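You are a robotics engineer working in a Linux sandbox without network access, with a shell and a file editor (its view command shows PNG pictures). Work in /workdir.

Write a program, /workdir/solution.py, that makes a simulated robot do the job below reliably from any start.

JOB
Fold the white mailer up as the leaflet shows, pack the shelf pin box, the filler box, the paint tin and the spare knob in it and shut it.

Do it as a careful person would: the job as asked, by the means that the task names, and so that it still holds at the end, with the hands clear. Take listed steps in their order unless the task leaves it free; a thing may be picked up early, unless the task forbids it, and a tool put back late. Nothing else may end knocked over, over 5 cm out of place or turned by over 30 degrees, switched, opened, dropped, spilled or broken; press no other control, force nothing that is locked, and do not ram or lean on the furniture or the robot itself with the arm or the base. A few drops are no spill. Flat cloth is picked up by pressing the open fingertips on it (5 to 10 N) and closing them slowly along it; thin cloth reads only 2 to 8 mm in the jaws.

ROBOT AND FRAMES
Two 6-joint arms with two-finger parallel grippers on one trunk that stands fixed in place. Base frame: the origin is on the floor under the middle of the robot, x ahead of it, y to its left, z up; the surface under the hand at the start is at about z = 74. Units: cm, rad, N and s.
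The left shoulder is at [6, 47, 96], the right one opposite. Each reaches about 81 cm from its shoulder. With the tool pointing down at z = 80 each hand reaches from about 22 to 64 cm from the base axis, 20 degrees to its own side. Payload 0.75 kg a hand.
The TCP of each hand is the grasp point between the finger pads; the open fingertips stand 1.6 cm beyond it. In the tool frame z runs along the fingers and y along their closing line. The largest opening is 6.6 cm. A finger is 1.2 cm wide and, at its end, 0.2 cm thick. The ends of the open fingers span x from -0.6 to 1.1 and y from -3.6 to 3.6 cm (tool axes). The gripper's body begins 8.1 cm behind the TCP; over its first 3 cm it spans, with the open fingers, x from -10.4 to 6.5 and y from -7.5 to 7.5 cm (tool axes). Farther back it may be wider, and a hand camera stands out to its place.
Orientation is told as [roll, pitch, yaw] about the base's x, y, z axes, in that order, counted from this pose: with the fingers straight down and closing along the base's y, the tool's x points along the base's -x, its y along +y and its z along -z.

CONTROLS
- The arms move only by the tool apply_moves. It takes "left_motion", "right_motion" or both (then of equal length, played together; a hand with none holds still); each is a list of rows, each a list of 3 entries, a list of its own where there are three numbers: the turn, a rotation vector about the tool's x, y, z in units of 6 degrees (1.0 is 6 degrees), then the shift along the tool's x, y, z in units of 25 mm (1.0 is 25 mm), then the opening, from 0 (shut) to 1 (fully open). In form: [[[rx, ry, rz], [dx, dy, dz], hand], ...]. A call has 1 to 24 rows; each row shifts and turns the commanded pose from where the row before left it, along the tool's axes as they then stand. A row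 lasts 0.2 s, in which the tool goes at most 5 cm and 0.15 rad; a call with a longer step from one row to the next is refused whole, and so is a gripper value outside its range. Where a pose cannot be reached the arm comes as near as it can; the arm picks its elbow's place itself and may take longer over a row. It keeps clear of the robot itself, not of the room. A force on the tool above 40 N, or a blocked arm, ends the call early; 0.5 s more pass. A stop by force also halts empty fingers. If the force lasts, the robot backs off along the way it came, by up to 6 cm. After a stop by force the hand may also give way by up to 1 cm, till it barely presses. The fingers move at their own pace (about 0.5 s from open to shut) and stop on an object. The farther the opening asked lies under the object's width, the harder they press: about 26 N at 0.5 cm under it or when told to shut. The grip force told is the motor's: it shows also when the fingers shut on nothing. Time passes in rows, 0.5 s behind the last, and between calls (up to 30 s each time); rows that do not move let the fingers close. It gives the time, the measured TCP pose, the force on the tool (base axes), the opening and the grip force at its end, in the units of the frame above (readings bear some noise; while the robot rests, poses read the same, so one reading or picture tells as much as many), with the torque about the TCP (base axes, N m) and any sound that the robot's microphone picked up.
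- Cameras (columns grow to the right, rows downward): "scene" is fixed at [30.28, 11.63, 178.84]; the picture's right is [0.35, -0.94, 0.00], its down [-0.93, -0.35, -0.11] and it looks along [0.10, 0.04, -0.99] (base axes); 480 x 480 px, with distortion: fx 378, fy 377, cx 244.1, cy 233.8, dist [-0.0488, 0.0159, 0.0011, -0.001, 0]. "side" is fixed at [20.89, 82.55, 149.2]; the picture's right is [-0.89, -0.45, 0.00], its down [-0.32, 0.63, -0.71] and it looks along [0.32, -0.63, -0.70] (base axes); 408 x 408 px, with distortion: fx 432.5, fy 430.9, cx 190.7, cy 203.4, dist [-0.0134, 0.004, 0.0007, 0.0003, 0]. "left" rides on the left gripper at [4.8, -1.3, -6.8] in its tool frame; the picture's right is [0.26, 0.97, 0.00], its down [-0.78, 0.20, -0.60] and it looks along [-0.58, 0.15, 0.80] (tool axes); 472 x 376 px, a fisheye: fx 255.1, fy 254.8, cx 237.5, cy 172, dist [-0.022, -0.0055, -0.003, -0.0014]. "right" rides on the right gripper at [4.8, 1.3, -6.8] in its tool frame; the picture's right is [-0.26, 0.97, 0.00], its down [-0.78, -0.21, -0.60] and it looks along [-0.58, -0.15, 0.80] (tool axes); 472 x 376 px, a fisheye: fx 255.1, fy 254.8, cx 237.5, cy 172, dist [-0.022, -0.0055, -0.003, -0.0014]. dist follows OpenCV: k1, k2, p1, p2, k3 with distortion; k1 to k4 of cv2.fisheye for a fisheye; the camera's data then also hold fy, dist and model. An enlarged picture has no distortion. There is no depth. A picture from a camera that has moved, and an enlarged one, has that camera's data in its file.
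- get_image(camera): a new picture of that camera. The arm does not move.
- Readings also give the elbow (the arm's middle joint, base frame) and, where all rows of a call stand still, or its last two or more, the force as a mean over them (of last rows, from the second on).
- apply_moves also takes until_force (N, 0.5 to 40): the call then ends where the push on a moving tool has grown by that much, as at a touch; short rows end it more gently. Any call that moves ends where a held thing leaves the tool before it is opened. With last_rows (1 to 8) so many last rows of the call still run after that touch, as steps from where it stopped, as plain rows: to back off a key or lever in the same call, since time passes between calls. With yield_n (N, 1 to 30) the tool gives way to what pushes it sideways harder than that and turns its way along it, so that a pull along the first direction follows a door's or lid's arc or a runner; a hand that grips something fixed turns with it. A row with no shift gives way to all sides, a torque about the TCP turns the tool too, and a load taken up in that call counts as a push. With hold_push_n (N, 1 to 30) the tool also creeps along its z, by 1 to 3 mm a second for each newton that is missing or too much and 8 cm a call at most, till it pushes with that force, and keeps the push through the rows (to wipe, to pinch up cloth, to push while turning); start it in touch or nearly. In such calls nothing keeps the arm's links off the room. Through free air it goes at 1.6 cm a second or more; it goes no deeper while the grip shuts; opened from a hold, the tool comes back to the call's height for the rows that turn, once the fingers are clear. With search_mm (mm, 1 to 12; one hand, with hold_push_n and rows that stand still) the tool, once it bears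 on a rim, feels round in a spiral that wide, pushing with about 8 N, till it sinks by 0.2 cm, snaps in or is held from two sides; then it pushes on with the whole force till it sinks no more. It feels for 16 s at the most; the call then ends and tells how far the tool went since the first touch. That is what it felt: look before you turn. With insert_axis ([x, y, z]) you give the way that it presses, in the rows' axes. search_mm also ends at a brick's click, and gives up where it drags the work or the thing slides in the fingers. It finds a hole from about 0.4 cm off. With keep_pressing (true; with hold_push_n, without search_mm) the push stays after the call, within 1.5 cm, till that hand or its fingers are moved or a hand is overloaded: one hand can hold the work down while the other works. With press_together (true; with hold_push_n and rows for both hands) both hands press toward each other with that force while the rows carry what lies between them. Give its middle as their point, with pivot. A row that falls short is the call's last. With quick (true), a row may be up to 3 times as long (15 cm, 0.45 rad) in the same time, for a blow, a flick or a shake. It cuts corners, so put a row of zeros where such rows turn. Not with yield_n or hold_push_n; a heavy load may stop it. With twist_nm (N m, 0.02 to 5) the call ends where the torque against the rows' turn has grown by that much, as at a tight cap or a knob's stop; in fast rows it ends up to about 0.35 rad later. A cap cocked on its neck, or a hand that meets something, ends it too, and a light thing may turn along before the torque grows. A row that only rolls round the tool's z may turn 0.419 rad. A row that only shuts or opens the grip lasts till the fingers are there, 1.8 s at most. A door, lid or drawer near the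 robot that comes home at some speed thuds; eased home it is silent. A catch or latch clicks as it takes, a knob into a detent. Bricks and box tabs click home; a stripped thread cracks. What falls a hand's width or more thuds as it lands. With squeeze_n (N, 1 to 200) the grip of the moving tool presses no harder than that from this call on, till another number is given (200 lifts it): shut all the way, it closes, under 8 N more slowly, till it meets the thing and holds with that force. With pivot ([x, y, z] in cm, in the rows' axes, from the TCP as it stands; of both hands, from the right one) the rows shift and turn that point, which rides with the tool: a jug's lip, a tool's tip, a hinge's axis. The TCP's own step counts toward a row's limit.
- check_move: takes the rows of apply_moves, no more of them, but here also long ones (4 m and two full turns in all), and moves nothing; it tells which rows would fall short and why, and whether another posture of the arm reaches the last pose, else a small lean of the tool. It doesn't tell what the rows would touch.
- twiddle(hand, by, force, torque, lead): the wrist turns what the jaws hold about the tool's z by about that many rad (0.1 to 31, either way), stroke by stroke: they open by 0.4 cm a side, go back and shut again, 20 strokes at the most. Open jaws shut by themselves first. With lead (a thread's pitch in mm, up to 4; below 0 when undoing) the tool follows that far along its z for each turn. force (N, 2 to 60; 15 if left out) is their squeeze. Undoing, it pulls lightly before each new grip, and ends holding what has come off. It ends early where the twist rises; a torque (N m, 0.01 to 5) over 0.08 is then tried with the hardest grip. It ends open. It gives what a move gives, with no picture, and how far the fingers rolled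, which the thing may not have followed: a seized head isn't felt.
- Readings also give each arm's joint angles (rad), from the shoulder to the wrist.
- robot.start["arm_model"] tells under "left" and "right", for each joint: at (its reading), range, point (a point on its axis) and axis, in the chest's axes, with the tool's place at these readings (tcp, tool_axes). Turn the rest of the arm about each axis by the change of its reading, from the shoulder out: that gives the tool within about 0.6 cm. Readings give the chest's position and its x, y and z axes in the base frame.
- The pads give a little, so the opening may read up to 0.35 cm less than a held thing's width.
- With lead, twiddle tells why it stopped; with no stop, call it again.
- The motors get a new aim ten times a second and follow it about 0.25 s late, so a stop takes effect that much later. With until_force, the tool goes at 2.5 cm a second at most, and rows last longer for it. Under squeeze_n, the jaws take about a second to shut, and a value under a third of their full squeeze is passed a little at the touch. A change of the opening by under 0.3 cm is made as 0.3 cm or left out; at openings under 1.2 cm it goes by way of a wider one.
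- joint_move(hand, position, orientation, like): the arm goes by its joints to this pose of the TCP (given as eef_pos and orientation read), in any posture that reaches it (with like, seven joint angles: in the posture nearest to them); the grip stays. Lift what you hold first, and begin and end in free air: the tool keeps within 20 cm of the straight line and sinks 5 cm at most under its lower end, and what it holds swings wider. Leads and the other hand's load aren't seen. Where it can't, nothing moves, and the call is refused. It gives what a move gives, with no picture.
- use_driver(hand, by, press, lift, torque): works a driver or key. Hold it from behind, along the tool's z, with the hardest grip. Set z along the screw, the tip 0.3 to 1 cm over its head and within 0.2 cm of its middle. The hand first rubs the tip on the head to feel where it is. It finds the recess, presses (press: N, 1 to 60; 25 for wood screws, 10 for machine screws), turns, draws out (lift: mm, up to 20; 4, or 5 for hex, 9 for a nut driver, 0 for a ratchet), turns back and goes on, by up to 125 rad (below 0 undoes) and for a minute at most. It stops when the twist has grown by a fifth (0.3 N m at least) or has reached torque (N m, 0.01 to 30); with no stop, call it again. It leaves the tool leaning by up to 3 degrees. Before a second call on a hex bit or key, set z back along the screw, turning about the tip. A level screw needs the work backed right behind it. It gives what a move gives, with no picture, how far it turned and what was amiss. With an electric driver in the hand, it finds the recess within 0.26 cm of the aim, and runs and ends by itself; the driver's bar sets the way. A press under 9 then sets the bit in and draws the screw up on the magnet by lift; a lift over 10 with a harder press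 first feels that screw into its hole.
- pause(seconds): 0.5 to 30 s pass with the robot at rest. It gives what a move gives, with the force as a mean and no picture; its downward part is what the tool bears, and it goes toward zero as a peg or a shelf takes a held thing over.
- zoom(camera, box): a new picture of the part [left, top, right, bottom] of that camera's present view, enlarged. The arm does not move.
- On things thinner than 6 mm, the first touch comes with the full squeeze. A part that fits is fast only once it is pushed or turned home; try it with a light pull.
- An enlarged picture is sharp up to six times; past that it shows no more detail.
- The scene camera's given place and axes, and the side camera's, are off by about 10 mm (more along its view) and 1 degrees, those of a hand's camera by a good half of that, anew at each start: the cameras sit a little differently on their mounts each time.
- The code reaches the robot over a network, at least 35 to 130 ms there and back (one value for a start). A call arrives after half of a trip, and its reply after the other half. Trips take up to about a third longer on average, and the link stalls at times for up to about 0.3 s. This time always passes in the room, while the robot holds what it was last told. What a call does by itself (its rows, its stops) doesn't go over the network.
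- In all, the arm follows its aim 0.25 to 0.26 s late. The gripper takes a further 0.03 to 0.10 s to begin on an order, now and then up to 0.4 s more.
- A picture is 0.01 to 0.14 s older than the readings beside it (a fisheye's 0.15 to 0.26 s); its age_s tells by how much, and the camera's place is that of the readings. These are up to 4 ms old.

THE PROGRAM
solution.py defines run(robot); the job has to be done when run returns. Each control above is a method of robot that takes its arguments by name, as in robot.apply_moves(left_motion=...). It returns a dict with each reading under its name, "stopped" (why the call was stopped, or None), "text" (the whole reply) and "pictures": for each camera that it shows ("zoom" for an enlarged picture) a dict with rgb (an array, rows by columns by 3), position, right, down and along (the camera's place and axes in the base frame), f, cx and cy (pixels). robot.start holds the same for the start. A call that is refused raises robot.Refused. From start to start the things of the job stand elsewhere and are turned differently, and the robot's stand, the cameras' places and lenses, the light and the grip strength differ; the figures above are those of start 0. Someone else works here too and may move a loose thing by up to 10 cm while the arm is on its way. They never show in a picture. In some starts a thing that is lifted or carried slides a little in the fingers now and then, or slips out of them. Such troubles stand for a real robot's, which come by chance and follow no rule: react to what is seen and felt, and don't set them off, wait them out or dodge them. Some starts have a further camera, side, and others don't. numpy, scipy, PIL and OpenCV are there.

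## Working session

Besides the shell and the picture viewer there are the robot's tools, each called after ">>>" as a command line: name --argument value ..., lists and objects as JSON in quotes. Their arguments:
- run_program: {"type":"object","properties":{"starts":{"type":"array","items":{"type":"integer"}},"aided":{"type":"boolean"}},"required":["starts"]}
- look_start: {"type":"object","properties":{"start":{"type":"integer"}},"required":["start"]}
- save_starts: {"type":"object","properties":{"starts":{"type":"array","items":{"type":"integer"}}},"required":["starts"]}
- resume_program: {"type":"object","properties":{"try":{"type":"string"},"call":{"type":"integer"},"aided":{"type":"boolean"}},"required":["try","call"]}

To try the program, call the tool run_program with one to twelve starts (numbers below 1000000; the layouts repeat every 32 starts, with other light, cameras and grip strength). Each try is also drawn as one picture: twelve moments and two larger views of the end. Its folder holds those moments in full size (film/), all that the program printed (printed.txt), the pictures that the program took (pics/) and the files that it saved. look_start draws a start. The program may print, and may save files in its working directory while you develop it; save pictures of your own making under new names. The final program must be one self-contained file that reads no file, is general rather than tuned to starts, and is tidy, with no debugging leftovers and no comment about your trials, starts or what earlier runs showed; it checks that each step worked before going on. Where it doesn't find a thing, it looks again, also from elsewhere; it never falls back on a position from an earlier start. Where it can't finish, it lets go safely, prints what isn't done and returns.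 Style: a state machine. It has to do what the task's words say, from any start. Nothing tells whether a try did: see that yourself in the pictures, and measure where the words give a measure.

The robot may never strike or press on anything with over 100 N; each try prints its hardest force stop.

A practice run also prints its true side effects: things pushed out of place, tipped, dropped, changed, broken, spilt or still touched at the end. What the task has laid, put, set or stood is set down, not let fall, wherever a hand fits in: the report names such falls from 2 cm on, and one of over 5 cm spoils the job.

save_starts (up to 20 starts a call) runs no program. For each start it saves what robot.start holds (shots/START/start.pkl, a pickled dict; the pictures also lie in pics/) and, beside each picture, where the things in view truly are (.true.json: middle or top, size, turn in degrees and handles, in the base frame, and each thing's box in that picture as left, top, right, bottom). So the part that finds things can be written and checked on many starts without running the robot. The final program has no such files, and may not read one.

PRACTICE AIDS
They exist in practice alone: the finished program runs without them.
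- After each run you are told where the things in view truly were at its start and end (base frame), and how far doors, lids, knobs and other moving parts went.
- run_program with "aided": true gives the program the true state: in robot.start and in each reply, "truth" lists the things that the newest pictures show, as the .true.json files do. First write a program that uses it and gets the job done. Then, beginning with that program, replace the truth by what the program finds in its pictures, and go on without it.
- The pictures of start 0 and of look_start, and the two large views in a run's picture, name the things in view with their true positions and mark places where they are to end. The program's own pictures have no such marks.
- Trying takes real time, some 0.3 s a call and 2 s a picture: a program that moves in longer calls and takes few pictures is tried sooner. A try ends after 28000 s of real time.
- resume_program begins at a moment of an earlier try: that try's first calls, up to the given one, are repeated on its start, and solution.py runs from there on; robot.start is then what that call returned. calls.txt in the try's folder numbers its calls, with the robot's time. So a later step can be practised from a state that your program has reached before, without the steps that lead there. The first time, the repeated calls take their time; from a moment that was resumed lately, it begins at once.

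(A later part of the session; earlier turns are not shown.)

>>> run_program --starts '[3,8,14,21]' --aided true

```text
start 3: the program ran to its end; ended at 949 s after 500 calls; force stops 0; side effects: none; picture: runs/058_start3/film.png
truly, at the start (base frame, cm): white mailer middle [42.1, 33.7, 74.1], turned 171.0 degrees; shelf pin box middle [43.5, -11.0, 75.4], turned -109.0 degrees; white mailer inside top [42.0, 33.3, 74.3], turned 171.0 degrees; filler box middle [39.7, -17.7, 75.3], turned -26.0 degrees; paint tin middle [34.6, -7.2, 75.5], turned -113.0 degrees; spare knob middle [31.3, -14.0, 75.5], turned -113.0 degrees; white mailer back wall middle [40.7, 25.5, 74.1], turned to -0.0 degrees (shut 90.0, open 0.0); white mailer front wall middle [43.4, 41.9, 74.1], turned to 0.0 degrees (shut 90.0, open 0.0); white mailer right outer wall middle [30.5, 35.6, 74.1], turned to -0.0 degrees (shut 90.0, open 0.0); white mailer left outer wall middle [53.7, 31.8, 74.1], turned to -0.0 degrees (shut 90.0, open 0.0); white mailer right back ear middle [30.0, 27.4, 74.1], turned to 0.0 degrees (shut 90.0, open 0.0); white mailer right front ear middle [32.7, 43.5, 74.1], turned to -0.0 degrees (shut 90.0, open 0.0); white mailer right wall top middle [27.3, 36.2, 74.1], turned to -0.0 degrees (shut 90.0, open 0.0); white mailer left back ear middle [51.5, 23.9, 74.1], turned to 0.0 degrees (shut 90.0, open 0.0); white mailer left front ear middle [54.1, 40.0, 74.1], turned to -0.0 degrees (shut 90.0, open 0.0); white mailer left wall top middle [56.9, 31.3, 74.1], turned to 0.0 degrees (shut 90.0, open 0.0)
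truly, at the end (base frame, cm): white mailer middle [38.0, 11.2, 74.1], turned 70.0 degrees; shelf pin box middle [43.5, -11.0, 75.4], turned -109.0 degrees; white mailer inside top [37.7, 11.3, 74.3], turned 70.0 degrees; filler box middle [39.7, -17.8, 75.3], turned -26.0 degrees; paint tin middle [34.6, -7.3, 75.5], turned -113.0 degrees; spare knob middle [31.3, -14.0, 75.5], turned -113.0 degrees; white mailer right lid wing middle [36.0, 22.4, 85.2], turned to 1.3 degrees (shut 90.0, open 0.0); white mailer tuck flap middle [32.2, 13.3, 92.9], turned to 0.0 degrees (shut 90.0, open 0.0); white mailer lid middle [32.6, 13.2, 85.2], turned to -0.6 degrees (shut 90.0, open 0.0); white mailer right front ear middle [43.8, 18.2, 76.9], turned to 87.0 degrees (shut 90.0, open 0.0); white mailer right back ear middle [38.2, 20.7, 77.0], turned to 78.4 degrees (shut 90.0, open 0.0); white mailer right inner wall middle [44.0, 27.2, 77.6], turned to -0.7 degrees (shut 90.0, open 0.0); white mailer right wall top middle [43.2, 25.0, 75.4], turned to 32.7 degrees (shut 90.0, open 0.0); white mailer right outer wall middle [42.1, 22.1, 74.7], turned to 10.4 degrees (shut 90.0, open 0.0); white mailer front wall middle [43.0, 9.3, 77.0], turned to 91.3 degrees (shut 90.0, open 0.0); white mailer back wall middle [32.9, 13.1, 77.1], turned to 88.0 degrees (shut 90.0, open 0.0)
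truly, parts that move: white mailer back wall turns from 90 (shut) to 0 (open) degrees: -0 at the start, -0.3 to 137.7 on the way, 88 at the end; white mailer front wall turns from 90 (shut) to 0 (open) degrees: 0 at the start, 0 to 141.9 on the way, 91.3 at the end; white mailer right outer wall turns from 90 (shut) to 0 (open) degrees: -0 at the start, -0.8 to 49.7 on the way, 10.4 at the end; white mailer left outer wall turns from 90 (shut) to 0 (open) degrees: -0 at the start, -0.1 to 90.5 on the way, 89.5 at the end; white mailer right back ear turns from 90 (shut) to 0 (open) degrees: 0 at the start, -3.7 to 148.5 on the way, 78.4 at the end; white mailer right front ear turns from 90 (shut) to 0 (open) degrees: -0 at the start, -12.9 to 148.8 on the way, 87 at the end; white mailer right wall top turns from 90 (shut) to 0 (open) degrees: -0 at the start, -0.1 to 33.9 on the way, 32.7 at the end; white mailer left back ear turns from 90 (shut) to 0 (open) degrees: 0 at the start, -1.4 to 156 on the way, 89.7 at the end

start 8: the program ran to its end; ended at 781 s after 412 calls; force stops 0; side effects: none; picture: runs/058_start8/film.png
truly, at the start (base frame, cm): white mailer middle [49.5, 31.0, 74.1], turned -164.0 degrees; shelf pin box middle [41.3, -11.2, 75.4], turned 92.0 degrees; white mailer inside top [49.6, 30.6, 74.3], turned -164.0 degrees; filler box middle [42.4, -3.5, 75.3], turned 175.0 degrees; paint tin middle [50.9, -11.5, 75.5], turned 88.0 degrees; spare knob middle [51.6, -4.0, 75.5], turned 88.0 degrees; shallow blue tray middle [46.2, -7.6, 74.7], turned 88.0 degrees; white mailer right front ear middle [36.8, 35.9, 74.1], turned to -0.0 degrees (shut 90.0, open 0.0); white mailer right outer wall middle [38.2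, 27.8, 74.1], turned to -0.0 degrees (shut 90.0, open 0.0); white mailer right wall top middle [35.1, 27.0, 74.1], turned to -0.0 degrees (shut 90.0, open 0.0); white mailer front wall middle [47.3, 39.0, 74.1], turned to 0.0 degrees (shut 90.0, open 0.0); white mailer right inner wall middle [32.0, 26.1, 74.1], turned to -0.0 degrees (shut 90.0, open 0.0); white mailer right back ear middle [41.2, 20.2, 74.1], turned to 0.0 degrees (shut 90.0, open 0.0); white mailer back wall middle [51.7, 23.0, 74.1], turned to -0.0 degrees (shut 90.0, open 0.0); white mailer right lid wing middle [44.5, 12.5, 74.1], turned to 0.0 degrees (shut 90.0, open 0.0); white mailer left front ear middle [57.8, 41.8, 74.1], turned to -0.0 degrees (shut 90.0, open 0.0)
truly, at the end (base frame, cm): white mailer middle [44.1, 17.1, 74.1], turned -109.0 degrees; shelf pin box middle [41.3, -11.2, 75.4], turned 92.0 degrees; white mailer inside top [44.5, 17.0, 74.3], turned -109.0 degrees; filler box middle [42.4, -3.5, 75.3], turned 175.0 degrees; paint tin middle [50.9, -11.5, 75.5], turned 88.0 degrees; spare knob middle [51.6, -4.0, 75.5], turned 88.0 degrees; white mailer left inner wall middle [49.7, 33.6, 77.8], turned to 0.8 degrees (shut 90.0, open 0.0); white mailer left lid wing middle [54.3, 24.0, 85.1], turned to 0.2 degrees (shut 90.0, open 0.0); white mailer left wall top middle [48.8, 30.9, 76.5], turned to 0.8 degrees (shut 90.0, open 0.0); white mailer left front ear middle [43.2, 26.3, 77.4], turned to 91.0 degrees (shut 90.0, open 0.0); white mailer left outer wall middle [47.8, 28.0, 75.3], turned to 22.6 degrees (shut 90.0, open 0.0); white mailer tuck flap middle [52.5, 14.3, 92.6], turned to -0.0 degrees (shut 90.0, open 0.0); white mailer left back ear middle [50.2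, 24.0, 77.3], turned to 91.1 degrees (shut 90.0, open 0.0); white mailer front wall middle [38.3, 19.1, 76.9], turned to 74.6 degrees (shut 90.0, open 0.0); white mailer lid middle [51.1, 14.7, 85.0], turned to -0.4 degrees (shut 90.0, open 0.0); white mailer back wall middle [49.7, 15.2, 77.0], turned to 79.7 degrees (shut 90.0, open 0.0)
truly, parts that move: white mailer right front ear turns from 90 (shut) to 0 (open) degrees: -0 at the start, -12 to 158.3 on the way, 75.7 at the end; white mailer right outer wall turns from 90 (shut) to 0 (open) degrees: -0 at the start, -0.2 to 49.8 on the way, 18.3 at the end; white mailer right wall top turns from 90 (shut) to 0 (open) degrees: -0 at the start, -0.1 to 4.3 on the way, 1.1 at the end; white mailer front wall turns from 90 (shut) to 0 (open) degrees: 0 at the start, 0 to 141 on the way, 74.6 at the end; white mailer right inner wall turns from 90 (shut) to 0 (open) degrees: -0 at the start, -0.1 to 1.4 on the way, 1.2 at the end; white mailer right back ear turns from 90 (shut) to 0 (open) degrees: 0 at the start, -5.1 to 154.8 on the way, 89.5 at the end; white mailer back wall turns from 90 (shut) to 0 (open) degrees: -0 at the start, -0.4 to 138.4 on the way, 79.7 at the end; white mailer right lid wing turns from 90 (shut) to 0 (open) degrees: 0 at the start, 0 to 0.4 on the way, 0.3 at the end

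start 14: the program ran to its end; ended at 827 s after 387 calls; force stops 1, the hardest at 54 N; side effects: none; picture: runs/058_start14/film.png
truly, at the start (base frame, cm): white mailer middle [44.6, 30.2, 74.1], turned -60.0 degrees; shelf pin box middle [51.1, -9.5, 75.4], turned -177.0 degrees; white mailer inside top [44.9, 30.4, 74.3], turned -60.0 degrees; filler box middle [43.4, -8.5, 75.3], turned -94.0 degrees; paint tin middle [51.3, 0.1, 75.5], turned 179.0 degrees; spare knob middle [43.8, 0.7, 75.5], turned 179.0 degrees; white mailer left outer wall middle [38.6, 40.4, 74.1], turned to -0.0 degrees (shut 90.0, open 0.0); white mailer left back ear middle [46.1, 43.7, 74.1], turned to 0.0 degrees (shut 90.0, open 0.0); shallow blue tray middle [47.5, -4.6, 74.7], turned 179.0 degrees; white mailer left wall top middle [37.0, 43.2, 74.1], turned to 0.0 degrees (shut 90.0, open 0.0); white mailer back wall middle [51.7, 34.4, 74.1], turned to -0.0 degrees (shut 90.0, open 0.0); white mailer left inner wall middle [35.4, 45.9, 74.1], turned to 0.0 degrees (shut 90.0, open 0.0); white mailer left front ear middle [32.0, 35.5, 74.1], turned to -0.0 degrees (shut 90.0, open 0.0); white mailer left lid wing middle [53.9, 47.0, 74.1], turned to 0.0 degrees (shut 90.0, open 0.0); white mailer front wall middle [37.4, 26.1, 74.1], turned to 0.0 degrees (shut 90.0, open 0.0); white mailer lid middle [58.8, 38.5, 74.1], turned to -0.0 degrees (shut 90.0, open 0.0)
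truly, at the end (base frame, cm): white mailer middle [33.2, 31.6, 74.1], turned 91.0 degrees; shelf pin box middle [51.1, -9.5, 75.4], turned -177.0 degrees; white mailer inside top [32.8, 31.6, 74.3], turned 91.0 degrees; filler box middle [43.4, -8.5, 75.3], turned -94.0 degrees; paint tin middle [51.3, 0.1, 75.5], turned 179.0 degrees; spare knob middle [43.8, 0.7, 75.5], turned 179.0 degrees; white mailer right lid wing middle [23.6, 41.2, 84.5], turned to 0.3 degrees (shut 90.0, open 0.0); white mailer tuck flap middle [20.9, 31.4, 91.7], turned to -0.0 degrees (shut 90.0, open 0.0); white mailer right front ear middle [38.7, 42.6, 76.9], turned to 1.5 degrees (shut 90.0, open 0.0); white mailer lid middle [23.8, 31.4, 84.4], turned to -0.8 degrees (shut 90.0, open 0.0); white mailer right back ear middle [28.8, 40.1, 77.6], turned to 87.8 degrees (shut 90.0, open 0.0); white mailer right inner wall middle [32.8, 49.8, 74.3], turned to 1.2 degrees (shut 90.0, open 0.0); white mailer right wall top middle [32.9, 46.6, 74.2], turned to 1.1 degrees (shut 90.0, open 0.0); white mailer right outer wall middle [32.9, 43.3, 74.2], turned to 0.3 degrees (shut 90.0, open 0.0); white mailer front wall middle [38.9, 31.7, 77.0], turned to 82.5 degrees (shut 90.0, open 0.0); white mailer back wall middle [26.7, 31.5, 76.9], turned to 69.1 degrees (shut 90.0, open 0.0)
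truly, parts that move: white mailer left outer wall turns from 90 (shut) to 0 (open) degrees: -0 at the start, -0.5 to 3.7 on the way, 0.5 at the end; white mailer left back ear turns from 90 (shut) to 0 (open) degrees: 0 at the start, -4.6 to 148.9 on the way, 86.8 at the end; white mailer left wall top turns from 90 (shut) to 0 (open) degrees: 0 at the start, -0.1 to 2.2 on the way, -0 at the end; white mailer back wall turns from 90 (shut) to 0 (open) degrees: -0 at the start, -0.1 to 138.1 on the way, 69.1 at the end; white mailer left inner wall turns from 90 (shut) to 0 (open) degrees: 0 at the start, 0 to 0.5 on the way, 0 at the end; white mailer left front ear turns from 90 (shut) to 0 (open) degrees: -0 at the start, -8.4 to 149 on the way, 86.8 at the end; white mailer left lid wing turns from 90 (shut) to 0 (open) degrees: 0 at the start, 0 to 2.1 on the way, 1.1 at the end; white mailer front wall turns from 90 (shut) to 0 (open) degrees: 0 at the start, 0 to 139.9 on the way, 82.5 at the end

start 21: the program ran to its end; ended at 685 s after 330 calls; force stops 0; side effects: none; picture: runs/058_start21/film.png
truly, at the start (base frame, cm): white mailer middle [44.6, 22.9, 74.1], turned -69.0 degrees; shelf pin box middle [42.1, -17.6, 75.4], turned 28.0 degrees; white mailer inside top [45.0, 23.0, 74.3], turned -69.0 degrees; filler box middle [49.4, -15.2, 75.3], turned 111.0 degrees; paint tin middle [46.0, -26.4, 75.5], turned 24.0 degrees; spare knob middle [53.0, -23.7, 75.5], turned 24.0 degrees; shallow blue tray middle [47.4, -20.5, 74.7], turned 24.0 degrees; white mailer front wall middle [36.8, 20.0, 74.1], turned to 0.0 degrees (shut 90.0, open 0.0); white mailer right front ear middle [40.8, 9.8, 74.1], turned to -0.0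 degrees (shut 90.0, open 0.0); white mailer left front ear middle [33.1, 30.2, 74.1], turned to -0.0 degrees (shut 90.0, open 0.0); white mailer right outer wall middle [48.7, 11.9, 74.1], turned to -0.0 degrees (shut 90.0, open 0.0); white mailer right wall top middle [49.9, 8.8, 74.1], turned to 0.0 degrees (shut 90.0, open 0.0); white mailer right inner wall middle [51.0, 5.9, 74.1], turned to 0.0 degrees (shut 90.0, open 0.0); white mailer left outer wall middle [40.4, 33.9, 74.1], turned to -0.0 degrees (shut 90.0, open 0.0); white mailer back wall middle [52.4, 25.8, 74.1], turned to -0.0 degrees (shut 90.0, open 0.0); white mailer left wall top middle [39.3, 36.9, 74.1], turned to 0.0 degrees (shut 90.0, open 0.0)
truly, at the end (base frame, cm): white mailer middle [35.1, 22.1, 74.1], turned 89.0 degrees; shelf pin box middle [42.1, -17.6, 75.4], turned 28.0 degrees; white mailer inside top [34.7, 22.1, 74.3], turned 89.0 degrees; filler box middle [49.4, -15.2, 75.3], turned 111.0 degrees; paint tin middle [46.0, -26.4, 75.5], turned 24.0 degrees; spare knob middle [53.0, -23.7, 75.5], turned 24.0 degrees; white mailer right lid wing middle [26.0, 32.2, 84.5], turned to 0.5 degrees (shut 90.0, open 0.0); white mailer tuck flap middle [22.9, 22.4, 91.7], turned to 0.2 degrees (shut 90.0, open 0.0); white mailer right inner wall middle [35.6, 40.3, 74.3], turned to 1.1 degrees (shut 90.0, open 0.0); white mailer right front ear middle [41.1, 32.8, 76.9], turned to 1.5 degrees (shut 90.0, open 0.0); white mailer right back ear middle [31.2, 30.7, 77.6], turned to 91.3 degrees (shut 90.0, open 0.0); white mailer right wall top middle [35.5, 37.1, 74.2], turned to 1.0 degrees (shut 90.0, open 0.0); white mailer right outer wall middle [35.4, 33.9, 74.2], turned to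 0.1 degrees (shut 90.0, open 0.0); white mailer lid middle [25.8, 22.4, 84.5], turned to -0.9 degrees (shut 90.0, open 0.0); shallow blue tray middle [47.4, -20.5, 74.7], turned 24.0 degrees; white mailer front wall middle [40.9, 22.0, 77.0], turned to 82.5 degrees (shut 90.0, open 0.0)
truly, parts that move: white mailer front wall turns from 90 (shut) to 0 (open) degrees: 0 at the start, 0 to 140 on the way, 82.5 at the end; white mailer right front ear turns from 90 (shut) to 0 (open) degrees: -0 at the start, -10.1 to 2 on the way, 1.5 at the end; white mailer left front ear turns from 90 (shut) to 0 (open) degrees: -0 at the start, -8.4 to 151.7 on the way, 88.3 at the end; white mailer right outer wall turns from 90 (shut) to 0 (open) degrees: -0 at the start, -0.3 to 2.8 on the way, 0.1 at the end; white mailer right wall top turns from 90 (shut) to 0 (open) degrees: 0 at the start, -0.1 to 9.9 on the way, 1 at the end; white mailer right inner wall turns from 90 (shut) to 0 (open) degrees: 0 at the start, 0 to 6.7 on the way, 1.1 at the end; white mailer left outer wall turns from 90 (shut) to 0 (open) degrees: -0 at the start, -0.1 to 5 on the way, 0.5 at the end; white mailer back wall turns from 90 (shut) to 0 (open) degrees: -0 at the start, -0.4 to 139.1 on the way, 69.3 at the end
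```

```bash
cd /workdir; cat dev/lg.sh; for s in 3 8 14 21; do echo == $s; grep -E "^END|Trouble|   at |Giving" runs/058_start$s/log.txt; done
```

```text
# usage: lg.sh RUN [from-line] [n]
cat /workdir/runs/$1*/log.txt | tail -n +${2:-1} | head -${3:-70} | sed -E 's/est \[[^]]*\] -?[0-9]+//; s/, 74\.[0-9]\]/]/; s/ [A-Za-z]+=-?[0-9]+\?//g; s/  */ /g; s/TRUE/|/' | cut -c1-170
== 3
Trouble while turning the ears in: the mailer is not where it was expected
   at look < reach < reach_ < sweep < turn_ears < step Unseen
Trouble while closing the sides: the walls do not stand upright
   at roll < close_sides < step Trouble
Trouble while closing the sides: the walls do not stand upright
   at roll < close_sides < step Trouble
Trouble while closing the sides: the walls do not stand upright
   at roll < close_sides < step Trouble
END t=948 cpu=106 wall=1674
== 8
Trouble while closing the sides: the walls do not stand upright
   at roll < close_sides < step Trouble
Trouble while closing the sides: the walls do not stand upright
   at roll < close_sides < step Trouble
Trouble while closing the sides: the walls do not stand upright
   at roll < close_sides < step Trouble
Trouble while closing the sides: the walls do not stand upright
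   at roll < close_sides < step Trouble
Trouble while closing the sides: the walls do not stand upright
   at roll < close_sides < step Trouble
Giving up after too many tries (side L). Not done: closing the sides; packing the things; folding the lid's wings; folding the tuck flap; shutting the lid.
END t=781 cpu=86 wall=1309
== 14
Trouble while standing the front and back walls up: the card is not between the fingers
   at pinch < bend < stand_walls < step Trouble
Trouble while standing the front and back walls up: the left hand did not arrive
   at travel < reach < reach_ < pinch < bend < stand_walls < step Trouble
Giving up after too many tries (outer R). Not done: closing the sides; packing the things; folding the lid's wings; folding the tuck flap; shutting the lid.
END t=826 cpu=75 wall=1455
== 21
Trouble while standing the front and back walls up: stopped in row 10 (left hand): the held thing left the tool; the commanded pose is now the measured one
   at play < follow < trace < trace < bend < stand_walls < step Trouble
Trouble while turning the ears in: the mailer is not where it was expected
   at overview < check < sweep < turn_ears < step Trouble
Giving up after too many tries (outer R). Not done: closing the sides; packing the things; folding the lid's wings; folding the tuck flap; shutting the lid.
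END t=685 cpu=69 wall=1219
```

```bash
cd /workdir && cat > dev/lg.sh <<'E'
# usage: lg.sh RUN START [from-line] [n]
cat /workdir/runs/$1_start$2/log.txt | tail -n +${3:-1} | head -${4:-70} | sed -E 's/est \[[^]]*\] -?[0-9]+//; s/, 74\.[0-9]\]/]/; s/ [A-Za-z]+=-?[0-9]+\?//g; s/  */ /g; s/TRUE/|/; s/ cpu=.*//' | cut -c1-170
E
sh dev/lg.sh 058 3 1 400 | grep -v -E "pinched|held@" | cut -c1-150
```

```text
STATE prepare t=0 n=0
STATE find t=4 n=6
 survey
 look10l 0.85/231 | [42.1, 33.7] 171 
STATE stand_walls t=11 n=10
 stroke front ear R {} w1 m0.17
 look12l 0.79/84 | [42.1, 33.7] 171 
 look16l 0.74/60 | [42.1, 33.7] 170 
 miss out 0.60 along -0.24 z -0.02 tilt 0.5 F [ 0. 1. 19.] push 10
 lifted@20 gap 4.63 Fz 15 | [41.9, 33.7] 171 feR=37
 look22l 0.87/69 | [41.9, 33.7] 170 feR=16
STATE stand_walls t=32 n=22
 stroke front ear R {} w1 m0.16
 look24l 0.83/83 | [41.9, 33.7] 170 feR=16
 look28l 0.70/50 | [41.9, 33.7] 170 feR=16
 miss out 0.53 along -0.04 z -0.01 tilt 0.1 F [-3. 2. 19.] push 12
 lifted@32 gap 4.39 Fz 21 | [41.6, 33.8] 171 feR=56
 look34l 0.87/70 | [41.7, 33.8] 170 feR=28
STATE stand_walls t=51 n=34
drag by front ear R to [ 48. 36. 140.]
 stroke front ear R {} w-1 m0.03
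 look40l 0.64/121 | [41.7, 33.8] 170 feR=28
 look46l 0.67/118 | [48.8, 34.7] 140 feR=28
 stroke front ear R {'F': 41, 'feR': 31} w-1 m0.11
 look49l 0.80/109 | [48.8, 34.7] 140 feR=28
 peak@55 gap 0.22 Fz 9 | [49.7, 34.3] 141 F=67 feR=49
 look63l 0.76/158 | [49.6, 34.6] 139 F=36 feR=29
STATE stand_walls t=116 n=63
drag by front ear R to [ 48. 28. 150.]
 stroke front ear R {} w1 m0.54
 look67l 0.77/146 | [49.6, 34.6] 139 F=36 feR=29
 look73l 0.76/145 | [48.0, 27.5] 150 F=36 feR=28
 stroke front ear R {'F': 87, 'feR': 3} w1 m0.34
 look77l 0.77/128 | [48.0, 27.5] 150 F=36 feR=28
 peak@84 gap 0.29 Fz 23 | [47.6, 27.1] 147 tilt 1 F=142 feL=-15 feR=-13 oR=2
 look89l 0.79/276 | [48.8, 27.4] 151 F=84 feL=-3 feR=2
STATE stand_walls t=175 n=89
 stroke back ear R {} w1 m0.34
 look91l 0.77/129 | [48.8, 27.4] 151 F=84 feR=2
 look95l 0.75/118 | [48.8, 27.4] 151 F=84 feR=2
 miss out 0.07 along 0.20 z -0.03 tilt 0.5 F [-1. -1. 19.] push 12
 lifted@99 gap 4.66 Fz 19 | [49.0, 27.2] 150 F=83 feR=2 beR=40
 look101l 0.84/130 | [49.1, 27.2] 150 F=83 feR=2 beR=18
STATE stand_walls t=196 n=101
 stroke back ear R {} w1 m0.34
 look103l 0.77/118 | [49.1, 27.2] 150 F=83 feR=2 beR=18
 look107l 0.81/116 | [49.1, 27.1] 150 F=83 feR=2 beR=18
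 miss out 0.06 along 0.04 z 0.01 tilt 0.2 F [-5. 4. 14.] push 12
 lifted@111 gap 4.27 Fz 19 | [49.0, 27.1] 150 F=83 feR=2 beR=58
 look113l 0.70/126 | [49.0, 27.0] 150 F=83 feR=2 beR=30
STATE stand_walls t=220 n=113
drag by front to [ 54. 30. 110.]
 stroke front {} w1 m0.12
 look116l 0.74/119 | [49.0, 27.0] 150 F=83 feL=-3 feR=2 beR=30
 look122l 0.74/118 | [53.9, 28.9] 109 F=82 feL=-3 feR=2 beR=30
 stroke back ear R {'B': 41, 'beR': 31} w1 m0.27
 look125l 0.64/134 | [53.9, 28.9] 109 F=82 feR=2 beR=30
 peak@131 gap 0.24 Fz 12 | [53.7, 27.8] 106 F=82 B=67 feR=2 beR=49
 look136l 0.70/201 | [53.8, 28.2] 109 F=82 B=33 feR=2 beR=30
STATE stand_walls t=268 n=136
 stroke back ear R {'B': 87, 'beR': 3} w1 m0.27
 look138l 0.68/104 | [53.8, 28.2] 109 F=82 B=33 feR=2 beR=30
 peak@145 gap 0.53 Fz 14 | [54.6, 28.6] 111 F=82 B=138 feR=2 beR=-4
 look151l 0.73/189 | [53.5, 27.9] 109 F=82 B=80 feR=2 beR=4
STATE stand_walls t=299 n=151
STATE turn_ears t=299 n=151
drag by wing R to [42. 24. 80.]
 stroke wing R {} w1 m0.52
 look154l 0.68/105 | [53.5, 27.9] 109 F=82 B=80 feR=2 beR=4
 look160l 0.73/118 | [41.9, 23.4] 81 F=82 B=78 feR=2 beR=5
 stroke back ear R {'beR': 88, 'B': 76} w1 m0.27
 look164r 0.75/165 | [41.9, 23.4] 81 feL=-3 beR=5
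 look168l 0.79/32 | [41.8, 23.5] 81 feL=-3 beR=5
 peak@171 gap 0.00 Fz -5 | [41.8, 23.5] 81 F=82 B=73 feR=2 beR=148
 look174l 0.78/186 | [41.8, 23.5] 81 feL=-3 feR=2 beR=87
STATE turn_ears t=343 n=174
drag by front to [38. 24. 80.]
 stroke front {} w1 m0.37
 look179l 0.72/153 | [41.8, 23.4] 81 F=82 B=73 feL=-3 feR=2 beR=87
 look185l 0.70/138 | [38.0, 23.8] 81 F=81 B=72 feL=-3 feR=2 beR=87
 stroke front ear R {'feR': 88, 'F': 77} w1 m0.27
 look189r 0.68/117 | [38.0, 23.8] 81 F=81 feL=-3 feR=2
 look193l 0.77/71 | [38.0, 23.8] 81 F=81 feL=-3 feR=2
 peak@197 gap 0.00 Fz -5 | [38.0, 23.8] 81 F=74 feL=-3 feR=149 beR=87
 look200l 0.76/188 | [38.0, 23.8] 81 F=74 feL=-3 feR=87 beR=87
STATE turn_ears t=400 n=200
drag by front to [ 40. 28. -110.]
 stroke front {} w1 m0.42
 look205l 0.73/49 | [38.0, 23.7] 81 F=74 B=72 feL=-3 feR=87 beR=87
 look212l 0.70/62 | [40.0, 27.5] -111 F=72 B=72 feL=-3 feR=87 beR=87
 stroke back ear L {'beL': 88, 'B': 69} w-1 m0.16
 look220r 0.65/160 | [40.0, 27.5] -111 feR=87 beR=87
 look224l FAIL 0.78/22 | [40.0, 27.6] -111 feR=87 beR=87
Trouble while turning the ears in: the mailer is not where it was expected
 at look < reach < reach_ < sweep < turn_ears < step Unseen
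 trouble@225 gap 0.00 Fz 2 | [40.0, 27.6] -111 feR=87 beR=87
STATE turn_ears t=458 n=225
 look239l 0.69/209 | [39.9, 27.5] -111 F=72 B=72 feR=87 beR=87
 stroke back ear L {'beL': 88, 'B': 68} w-1 m0.16
 look247r 0.55/138 | [39.9, 27.5] -111 feR=87 beR=87
 look251l FAIL 0.77/20 | [39.9, 27.6] -111 feR=87 beR=87
 peak@254 gap 0.00 Fz 4 | [39.9, 27.6] -111 F=72 B=69 beL=156
 look259l 0.72/229 | [39.9, 27.6] -111 beL=92 feR=87 beR=87
STATE turn_ears t=537 n=259
 stroke front ear L {'feL': 88, 'F': 67} w1 m0.23
 look262l 0.71/58 | [39.9, 27.6] -111 F=72 feL=-3 feR=87 beR=87
 peak@265 gap 0.00 Fz 2 | [39.9, 27.6] -111 F=73 feL=160 beL=92 feR=87 beR=87
 look268l 0.71/214 | [39.9, 27.6] -111 feL=94 beL=92 feR=87 beR=87
STATE turn_ears t=558 n=268
STATE close_sides t=558 n=268
 stroke front {'oL': 23, 'F': 84} w1 m0.43
 look273l 0.70/67 | [39.8, 27.5] -111 F=73 B=69 feL=94 beL=92 feR=87 beR=87
 peak@279 gap 0.19 Fz 4 | [41.0, 30.6, 81.0] -111 tilt 50 F=91 B=69 feL=93 beL=91 oL=49 feR=87 beR=87
 look284l 0.62/236 | [40.0, 27.5] -111 F=84 B=69 feL=93 beL=91 feR=87 beR=87
STATE close_sides t=595 n=284
 stroke front {'oR': 23, 'F': 84} w1 m0.15
 look286l 0.67/104 | [40.0, 27.5] -111 F=84 B=69 feL=93 beL=91 oL=24 feR=87 beR=87
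 peak@292 gap 0.19 Fz 3 | [38.8, 24.4, 80.9] -110 tilt 50 F=90 B=69 feL=93 beL=91 oL=24 feR=86 beR=86 oR=50
 look297l 0.72/235 | [39.9, 27.4] -111 F=84 B=69 feL=93 beL=91 feR=86 beR=86
STATE close_sides t=625 n=297
drag by front to [ 40. 16. -100.]
 stroke front {} w1 m0.28
 look299l 0.71/172 | [39.9, 27.4] -111 F=84 B=69 feL=93 beL=91 oL=24 feR=86
 look305l 0.70/169 | [40.4, 16.0] -100 F=81 B=69 feL=93 beL=91 oL=24 feR=86
 look308l 0.72/192 | [40.4, 16.0] -100 F=81 B=69 feL=93 beL=91 oL=24
 look310r 0.59/179 | [40.4, 16.0] -100 feL=93 feR=86 beR=86 oR=25
 look316l 0.64/160 F=81~1 oR=25~1 | [40.4, 16.0] -99 F=91 B=66 feR=85 beR=86 oR=21
 look318l 0.63/153 oR=25~1 | [40.4, 16.0] -100 F=92 B=80 feR=86 beR=86 oR=14
 look320l 0.66/158 oR=25~1 | [40.4, 16.0] -100 F=92 B=80 feR=86 beR=86 oR=14
 look322l 0.65/157 oR=25~1 | [40.4, 16.0] -100 tilt 1 F=92 B=80 feR=86 beR=86 oR=15
 look324l 0.66/156 oR=26~1 | [40.4, 16.0] -100 tilt 1 F=92 B=80 feR=86 beR=86 oR=16
Trouble while closing the sides: the walls do not stand upright
 at roll < close_sides < step Trouble
 trouble@326 gap 6.60 Fz -5 | [40.4, 16.0] -100 F=92 B=80 feR=86 beR=86 oR=16
STATE close_sides t=670 n=326
 look332l 0.60/202 | [40.1, 16.0] -99 F=76 B=76 feL=93 beL=91 oL=24
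 look334l 0.65/172 | [40.1, 16.0] -99 F=76 B=76 feL=93 beL=91 oL=24
 look336r 0.58/180 | [40.1, 16.0] -99 feL=93 feR=79 beR=87 oR=20
 look342l 0.58/144 F=76~1 B=75~1 feR=82~3 | [40.1, 16.0] -99 tilt 1 F=87 B=70 feR=76 beR=86 oR=20
 look344l 0.62/159 feR=81~3 oR=20~1 tR=0~0 iR=0~0 | [40.1, 16.2] -99 F=92 B=80 feR=76 beR=85 oR=6 tR=5 iR=4
 look346l 0.62/160 feR=81~3 oR=20~1 tR=0~0 iR=0~0 | [40.1, 16.2] -99 tilt 1 F=91 B=80 feR=76 beR=85 oR=7 tR=4 iR=4
 look348l 0.64/163 feR=81~3 oR=20~1 tR=0~0 iR=0~0 | [40.1, 16.2] -99 tilt 1 F=91 B=80 feR=76 beR=85 oR=7 tR=4 iR=4
 look350l 0.65/166 feR=81~3 oR=20~1 tR=0~0 iR=0~0 | [40.1, 16.2] -99 tilt 2 F=91 B=80 feR=76 beR=85 oR=7 tR=4 iR=4
Trouble while closing the sides: the walls do not stand upright
 at roll < close_sides < step Trouble
 trouble@352 gap 6.60 Fz -5 | [40.0, 16.2] -99 tilt 2 F=91 B=80 feR=76 beR=85 oR=8 tR=4 iR=3
STATE close_sides t=707 n=352
 look359l FAIL 0.49/208 F=90~6 B=88~6 feR=81~3 | [39.8, 16.1] -99 F=76 B=76 feL=93 beL=91 oL=24 feR=70
 look361l 0.63/207 feR=81~3 | [39.8, 16.1] -99 F=76 B=76 feL=93 beL=91 oL=24 feR=70
 look363l 0.64/166 | [39.8, 16.1] -99 F=76 B=76 feL=93 beL=91 oL=24
 look365r 0.57/168 feR=81~3 | [39.8, 16.1] -99 feL=93 feR=70 beR=85 oR=14
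 look371l 0.62/152 F=75~1 feR=81~3 | [39.8, 16.1] -99 F=82 B=73 feR=69 beR=85 oR=14
 look373l 0.63/159 feR=81~3 oR=15~1 tR=0~0 iR=0~0 | [39.9, 16.3] -99 F=92 B=80 feR=68 beR=85 oR=2 tR=10 iR=8
 look375l 0.65/162 feR=81~3 oR=15~1 tR=0~0 iR=0~0 | [39.9, 16.3] -98 tilt 1 F=91 B=80 feR=68 beR=85 oR=4 tR=7 iR=6
 look377l 0.64/162 feR=81~3 oR=15~1 tR=0~0 iR=0~0 | [39.9, 16.3] -99 tilt 1 F=91 B=80 feR=68 beR=85 oR=4 tR=7 iR=6
 look379l 0.64/164 feR=81~3 oR=15~1 tR=0~0 iR=0~0 | [39.9, 16.3] -99 tilt 1 F=91 B=80 feR=68 beR=85 oR=5 tR=7 iR=6
Trouble while closing the sides: the walls do not stand upright
 at roll < close_sides < step Trouble
 trouble@381 gap 6.60 Fz -1 | [39.9, 16.3] -99 tilt 1 F=91 B=80 feR=68 beR=85 oR=5 tR=6 iR=5
STATE close_sides t=751 n=381
 look392l 0.67/226 | [39.8, 16.0] -97 F=76 B=78 feL=93 beL=91 oL=23
 look394l 0.64/170 | [39.8, 16.0] -97 F=76 B=78 feL=93 beL=91 oL=23
 look396r 0.60/177 feR=81~3 | [39.8, 16.0] -97 feL=93 feR=70 beR=83 oR=11
 look402l 0.58/145 F=75~1 B=77~1 feR=81~3 | [39.8, 16.0] -97 F=82 B=74 feR=69 beR=83 oR=11
 look404l 0.65/169 feR=81~3 oR=12~1 tR=0~0 iR=0~0 | [39.9, 16.1] -97 F=92 B=83 feR=68 beR=83 oR=2 tR=11 iR=8
 look406l 0.68/168 feR=81~3 oR=12~1 tR=0~0 iR=0~0 | [39.9, 16.1] -97 F=91 B=84 feR=68 beR=83 oR=5 tR=6 iR=5
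 look408l 0.66/165 feR=81~3 oR=12~1 tR=0~0 iR=0~0 | [39.9, 16.1] -97 F=91 B=87 feR=68 beR=83 oR=6 tR=4 iR=4
 roll 81/7/7@412 gap 0.00 Fz 0 | [39.9, 16.1] -97 F=90 feL=93 oL=83 tL=6 iL=5 feR=68 beR=84 oR=6
 roll 90/78/14@414 gap 5.23 Fz 4 | [39.9, 16.1] -97 F=90 feL=93 beL=92 oL=84 tL=88 iL=11 feR=68 beR=84 oR=6
 roll 90/90/74@416 gap 2.62 Fz 7 | [39.9, 16.1] -97 F=90 feL=93 beL=92 oL=90 tL=99 iL=55 feR=68 beR=84 oR=7
 low@418 gap 3.46 Fz 13 | [39.8, 16.1] -97 F=90 feL=92 beL=91 oL=90 tL=98 iL=56 feR=68 beR=83 oR=7
 SOUND 419 heard: click, click
 squeezed@421 gap 0.84 Fz 1 | [39.8, 16.1] -96 F=90 feL=90 beL=90 oL=90 tL=80 iL=101 feR=68 beR=82 oR=8
 look428l 0.64/197 | [39.4, 16.3] -94 F=89 feL=90 beL=90 oL=90 tL=80 iL=99
 look430l 0.59/222 | [39.4, 16.3] -94 F=89 feL=90 beL=90 oL=90 tL=80 iL=99
 look432l 0.66/250 | [39.4, 16.3] -94 F=89 B=89 feL=90 beL=90 oL=90 tL=80 iL=99
 look434l 0.64/249 | [39.4, 16.3] -94 F=89 feL=90 beL=90 oL=90 tL=80 iL=99
STATE close_sides t=842 n=434
drag by front to [38. 12. 70.]
 stroke front {} w1 m0.32
 look436l 0.57/97 feR=81~3 | [39.4, 16.3] -94 feR=68 beR=76 oR=9
 look443l 0.54/72 feR=80~3 | [38.1, 11.8] 70 feR=68 beR=76 oR=9
 look445l 0.68/95 feR=80~3 | [38.1, 11.8] 70 feR=68 beR=76 oR=9
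 look447r 0.65/117 feR=80~3 | [38.1, 11.8] 70 feR=68 beR=76
 look454l 0.68/91 | [38.1, 11.8] 70 tilt 1
 roll 77/7/7@458 gap 0.00 Fz -5 | [38.1, 11.7] 70 feR=73
 roll 90/73/13@460 gap 4.63 Fz 2 | [38.1, 11.7] 70 feR=73 beR=78 oR=15
 roll 90/90/74@462 gap 2.71 Fz 3 | [38.1, 11.7] 70 feR=89 beR=78 oR=15 tR=34
 low@464 gap 3.43 Fz 2 | [38.1, 11.7] 70 feR=89 beR=78 oR=15 tR=34
 squeezed@467 gap 0.19 Fz 1 | [38.1, 11.7] 70 feR=91 beR=78 oR=15 tR=34
 pushed@470 gap 0.26 Fz 15 | [38.1, 11.7] 70 feR=90 beR=78 oR=15 tR=34
 low@472 gap 3.41 Fz 4 | [38.1, 11.7] 70 feR=89 beR=78 oR=10 tR=34
 squeezed@475 gap 0.22 Fz -0 | [38.1, 11.7] 70 feR=90 beR=78 oR=10 tR=34
 pushed@478 gap 0.29 Fz 20 | [38.1, 11.7] 70 feR=91 beR=78 oR=10 tR=34
 low@480 gap 3.31 Fz 7 | [38.1, 11.6] 70 feR=87 beR=78 oR=8 tR=33
 squeezed@483 gap 0.19 Fz 0 | [38.1, 11.6] 70 feR=91 beR=78 oR=10 tR=33
 pushed@486 gap 0.26 Fz 22 | [38.1, 11.6] 70 feR=90 beR=78 oR=10 tR=33
 look493l 0.60/139 feR=80~2 oR=94~2 tR=83~6 iR=97~8 | [38.0, 11.2] 70 feR=87 beR=78 oR=10 tR=33
 look495l 0.52/122 feR=81~2 oR=95~2 tR=83~6 iR=97~8 | [38.0, 11.2] 70 feR=87 beR=78 oR=10 tR=33
 look497l 0.54/119 feR=81~2 oR=95~2 tR=83~6 iR=97~8 | [38.0, 11.2] 70 feR=87 beR=78 oR=10 tR=33
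 look499l 0.50/131 feR=82~2 oR=95~2 tR=83~6 iR=97~8 | [38.0, 11.2] 70 feR=87 beR=78 oR=10 tR=33
STATE close_sides t=948 n=499
STATE pack_things t=948 n=499
 end@500 gap 6.55 Fz -0 | [38.0, 11.2] 70 oR=10 tR=33
END t=948
```

```bash
cd /workdir && for s in 14 21; do echo == $s; sh dev/lg.sh 058 $s 1 400 | grep -v -E "pinched|held@" | grep -E -B3 -A4 "Trouble" | cut -c1-150;  sh dev/lg.sh 058 $s 1 400 | grep -v -E "pinched|held@" | tail -52 | head -32| cut -c1-150; done; ls runs/058_start3
```

```text
== 14
 look81l 0.86/155 | [37.8, 32.4] -120 feL=22 beL=28
 stroke front ear L {'F': 41, 'feL': 31} w1 m0.37
 look83l 0.83/139 | [37.8, 32.4] -120 feL=22 beL=28
Trouble while standing the front and back walls up: the card is not between the fingers
 at pinch < bend < stand_walls < step Trouble
 trouble@86 gap 0.00 Fz 2 | [37.9, 29.7] -118 feL=23 beL=28
STATE stand_walls t=145 n=86
 look91l 0.82/193 | [37.9, 29.7] -118 feL=23 beL=28
 stroke front ear L {'F': 41, 'feL': 31} w1 m0.33
Trouble while standing the front and back walls up: the left hand did not arrive
 at travel < reach < reach_ < pinch < bend < stand_walls < step Trouble
 trouble@94 gap 5.97 Fz 1 | [37.9, 29.7] -118 feL=23 beL=28
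STATE stand_walls t=161 n=94
 look99l 0.84/155 | [37.9, 29.7] -118 feL=23 beL=28
 stroke front ear L {'F': 41, 'feL': 31} w1 m0.26
 look260r 0.73/124 | [48.0, 24.6] -140 F=80 feL=4
 look264l 0.77/88 | [47.9, 24.6] -140 F=80 feL=4
 peak@268 gap 0.00 Fz 2 | [48.0, 24.6] -140 F=74 feL=149 beL=87
 look271l 0.80/245 | [48.0, 24.6] -140 F=74 feL=87 beL=87
STATE turn_ears t=576 n=271
drag by front to [36. 30. 80.]
 stroke front {} w1 m0.21
 look276l 0.68/67 | [47.9, 24.6] -140 F=74 B=69 feL=87 beL=87
 look283l 0.71/66 | [35.8, 30.5] 80 F=73 B=66 feL=87 beL=87
 stroke back ear R {'beR': 88, 'B': 65} w1 m0.21
 look288r 0.66/147 | [35.8, 30.5] 80 feL=87 beL=87
 look292l 0.78/52 | [35.8, 30.5] 80 feL=87 beL=87
 peak@295 gap 0.00 Fz -5 | [35.8, 30.5] 80 B=68 beR=151
 look298l 0.75/212 | [35.8, 30.5] 80 feL=87 beL=87 beR=88
STATE turn_ears t=636 n=298
 stroke front ear R {'feR': 88, 'F': 68} w1 m0.21
 look301l 0.74/85 | [35.8, 30.5] 80 F=73 feL=87 beL=87
 peak@304 gap 0.00 Fz -4 | [32.6, 31.3] 90 F=92 feL=87 beL=87 beR=88
 look308l 0.71/184 feR=87~7 | [32.5, 31.4] 90 F=82 feL=87 beL=87 beR=88
 look310l 0.67/157 | [32.5, 31.4] 90 F=82 B=68 feL=87 beL=87
 look312l 0.64/176 feR=86~7 | [32.5, 31.4] 90 F=82 feL=87 beL=87 beR=88
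 look314l 0.66/221 feR=86~7 | [32.5, 31.4] 90 F=82 feL=87 beL=87 beR=88
STATE turn_ears t=671 n=314
STATE close_sides t=671 n=314
 stroke front {'oR': 23, 'F': 84} w1 m0.43
 look319l 0.58/71 feR=86~7 | [32.5, 31.2] 90 F=82 B=68 feL=87 beL=87 beR=88
 peak@325 gap 0.19 Fz 4 | [32.5, 35.1, 78.7] 90 tilt 19 F=91 B=68 feL=87 beL=87 beR=88 oR=3 tR=10 iR=6
 look330l 0.73/202 feR=87~5 | [32.7, 31.1] 90 F=82 B=68 feL=87 beL=87 beR=88
STATE close_sides t=708 n=330
 stroke front {'oR': 23, 'F': 84} w1 m0.42
 look332l 0.57/74 feR=87~5 | [32.7, 31.1] 90 F=82 B=68 feL=87 beL=87 beR=88
 peak@338 gap 0.19 Fz 5 | [32.5, 35.2, 78.6] 90 tilt 19 F=91 B=69 feL=87 beL=87 beR=88 oR=3 tR=10 iR=6
== 21
STATE stand_walls t=184 n=103
 stroke back ear L {'B': 41, 'beL': 31} w1 m0.18
 look106l 0.79/167 | [34.6, 17.7] -111 F=82 feL=3 beL=26
Trouble while standing the front and back walls up: stopped in row 10 (left hand): the held thing left the tool; the commanded pose is now the measure
 at play < follow < trace < trace < bend < stand_walls < step Trouble
 trouble@111 gap 0.00 Fz 1 | [30.3, 19.4] -127 F=82 feL=3 beL=21
STATE stand_walls t=198 n=111
 look120l 0.82/208 | [30.3, 19.4] -127 F=82 feL=3 beL=21 feR=2
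 stroke back ear L {'B': 41, 'beL': 31} w1 m0.11
--
 look192l FAIL 0.15/50 F=77~20 feL=88~28 | [47.4, 20.9] -130 F=82 feL=6 beL=83
 look194l FAIL 0.21/64 F=77~20 feL=88~28 | [47.4, 20.9] -130 F=82 feL=6 beL=83
 look196l FAIL 0.22/45 feL=88~28 | [47.4, 20.9] -130 feL=6 beL=83
Trouble while turning the ears in: the mailer is not where it was expected
 at overview < check < sweep < turn_ears < step Trouble
 trouble@197 gap 6.59 Fz -1 | [47.4, 20.9] -130 feL=6 beL=83
STATE turn_ears t=397 n=197
While backing off: a pose is out of reach
 look209l 0.77/275 | [47.2, 20.7] -130 F=82 B=69 feL=6 beL=83
 look209l 0.77/275 | [47.2, 20.7] -130 F=82 B=69 feL=6 beL=83
 stroke front ear L {'feL': 88, 'F': 77} w1 m0.25
 look212r 0.73/168 | [47.2, 20.7] -130 F=82 feL=6
 look216l 0.77/94 | [47.2, 20.7] -130 F=82 feL=6
 peak@219 gap 0.00 Fz 3 | [47.2, 20.7] -130 F=73 feL=152 beL=83
 look223l 0.74/248 | [47.2, 20.7] -130 F=73 feL=89 beL=83
STATE turn_ears t=457 n=223
drag by front to [38. 22. 80.]
 stroke front {} w1 m0.18
 look228l 0.69/63 | [47.2, 20.7] -130 F=73 B=69 feL=88 beL=83
 look235l 0.70/62 | [37.5, 21.8] 80 F=72 B=67 feL=88 beL=83
 stroke back ear R {'beR': 88, 'B': 65} w1 m0.25
 look240r 0.68/186 | [37.5, 21.8] 80 feL=88 beL=83
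 look244l 0.87/44 | [37.5, 21.8] 80 feL=88 beL=83
 peak@247 gap 0.00 Fz -5 | [37.7, 21.7] 80 B=69 feL=88 beL=83 beR=157
 look250l 0.67/192 | [37.7, 21.7] 80 F=72 feL=88 beL=83 beR=92
STATE turn_ears t=512 n=250
 stroke front ear R {'feR': 88, 'F': 68} w1 m0.26
 look253l 0.60/64 | [37.7, 21.7] 80 F=72 feL=88 beL=83
 peak@256 gap 0.00 Fz -5 | [35.0, 22.7] 88 F=93 feL=88 beL=83 beR=92
 look259l 0.78/243 feR=176~3 | [34.8, 22.7] 89 F=82 B=69 feL=88 beL=83
 look261l 0.78/236 feR=178~2 | [34.8, 22.7] 89 F=82 feL=88 beL=83
STATE turn_ears t=540 n=261
STATE close_sides t=540 n=261
 stroke front {'oR': 23, 'F': 84} w1 m0.47
 look265l 0.56/78 feR=178~2 | [34.8, 22.6] 88 F=82 B=69 feL=88 beL=83 beR=92
 peak@271 gap 0.22 Fz 4 | [34.8, 26.6, 78.4] 88 tilt 18 F=90 B=69 feL=88 beL=83 beR=91 oR=3 tR=8 iR=6
 look276l 0.71/148 feR=180~2 | [34.7, 22.4] 87 F=82 B=69 feL=88 beL=83 beR=91
STATE close_sides t=571 n=276
 stroke front {'oR': 23, 'F': 84} w1 m0.48
 look278l 0.64/76 feR=180~2 | [34.7, 22.4] 87 F=82 B=69 feL=88 beL=83 beR=91
 peak@284 gap 0.18 Fz 4 | [35.1, 26.4, 78.8] 87 tilt 19 F=91 B=69 feL=88 beL=83 beR=91 oR=3 tR=10 iR=7
calls.txt
film
film.png
log.txt
looks.pkl
m.png
m1.png
m2.png
m3.png
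pics
printed.txt
solution.py
states.pkl
```

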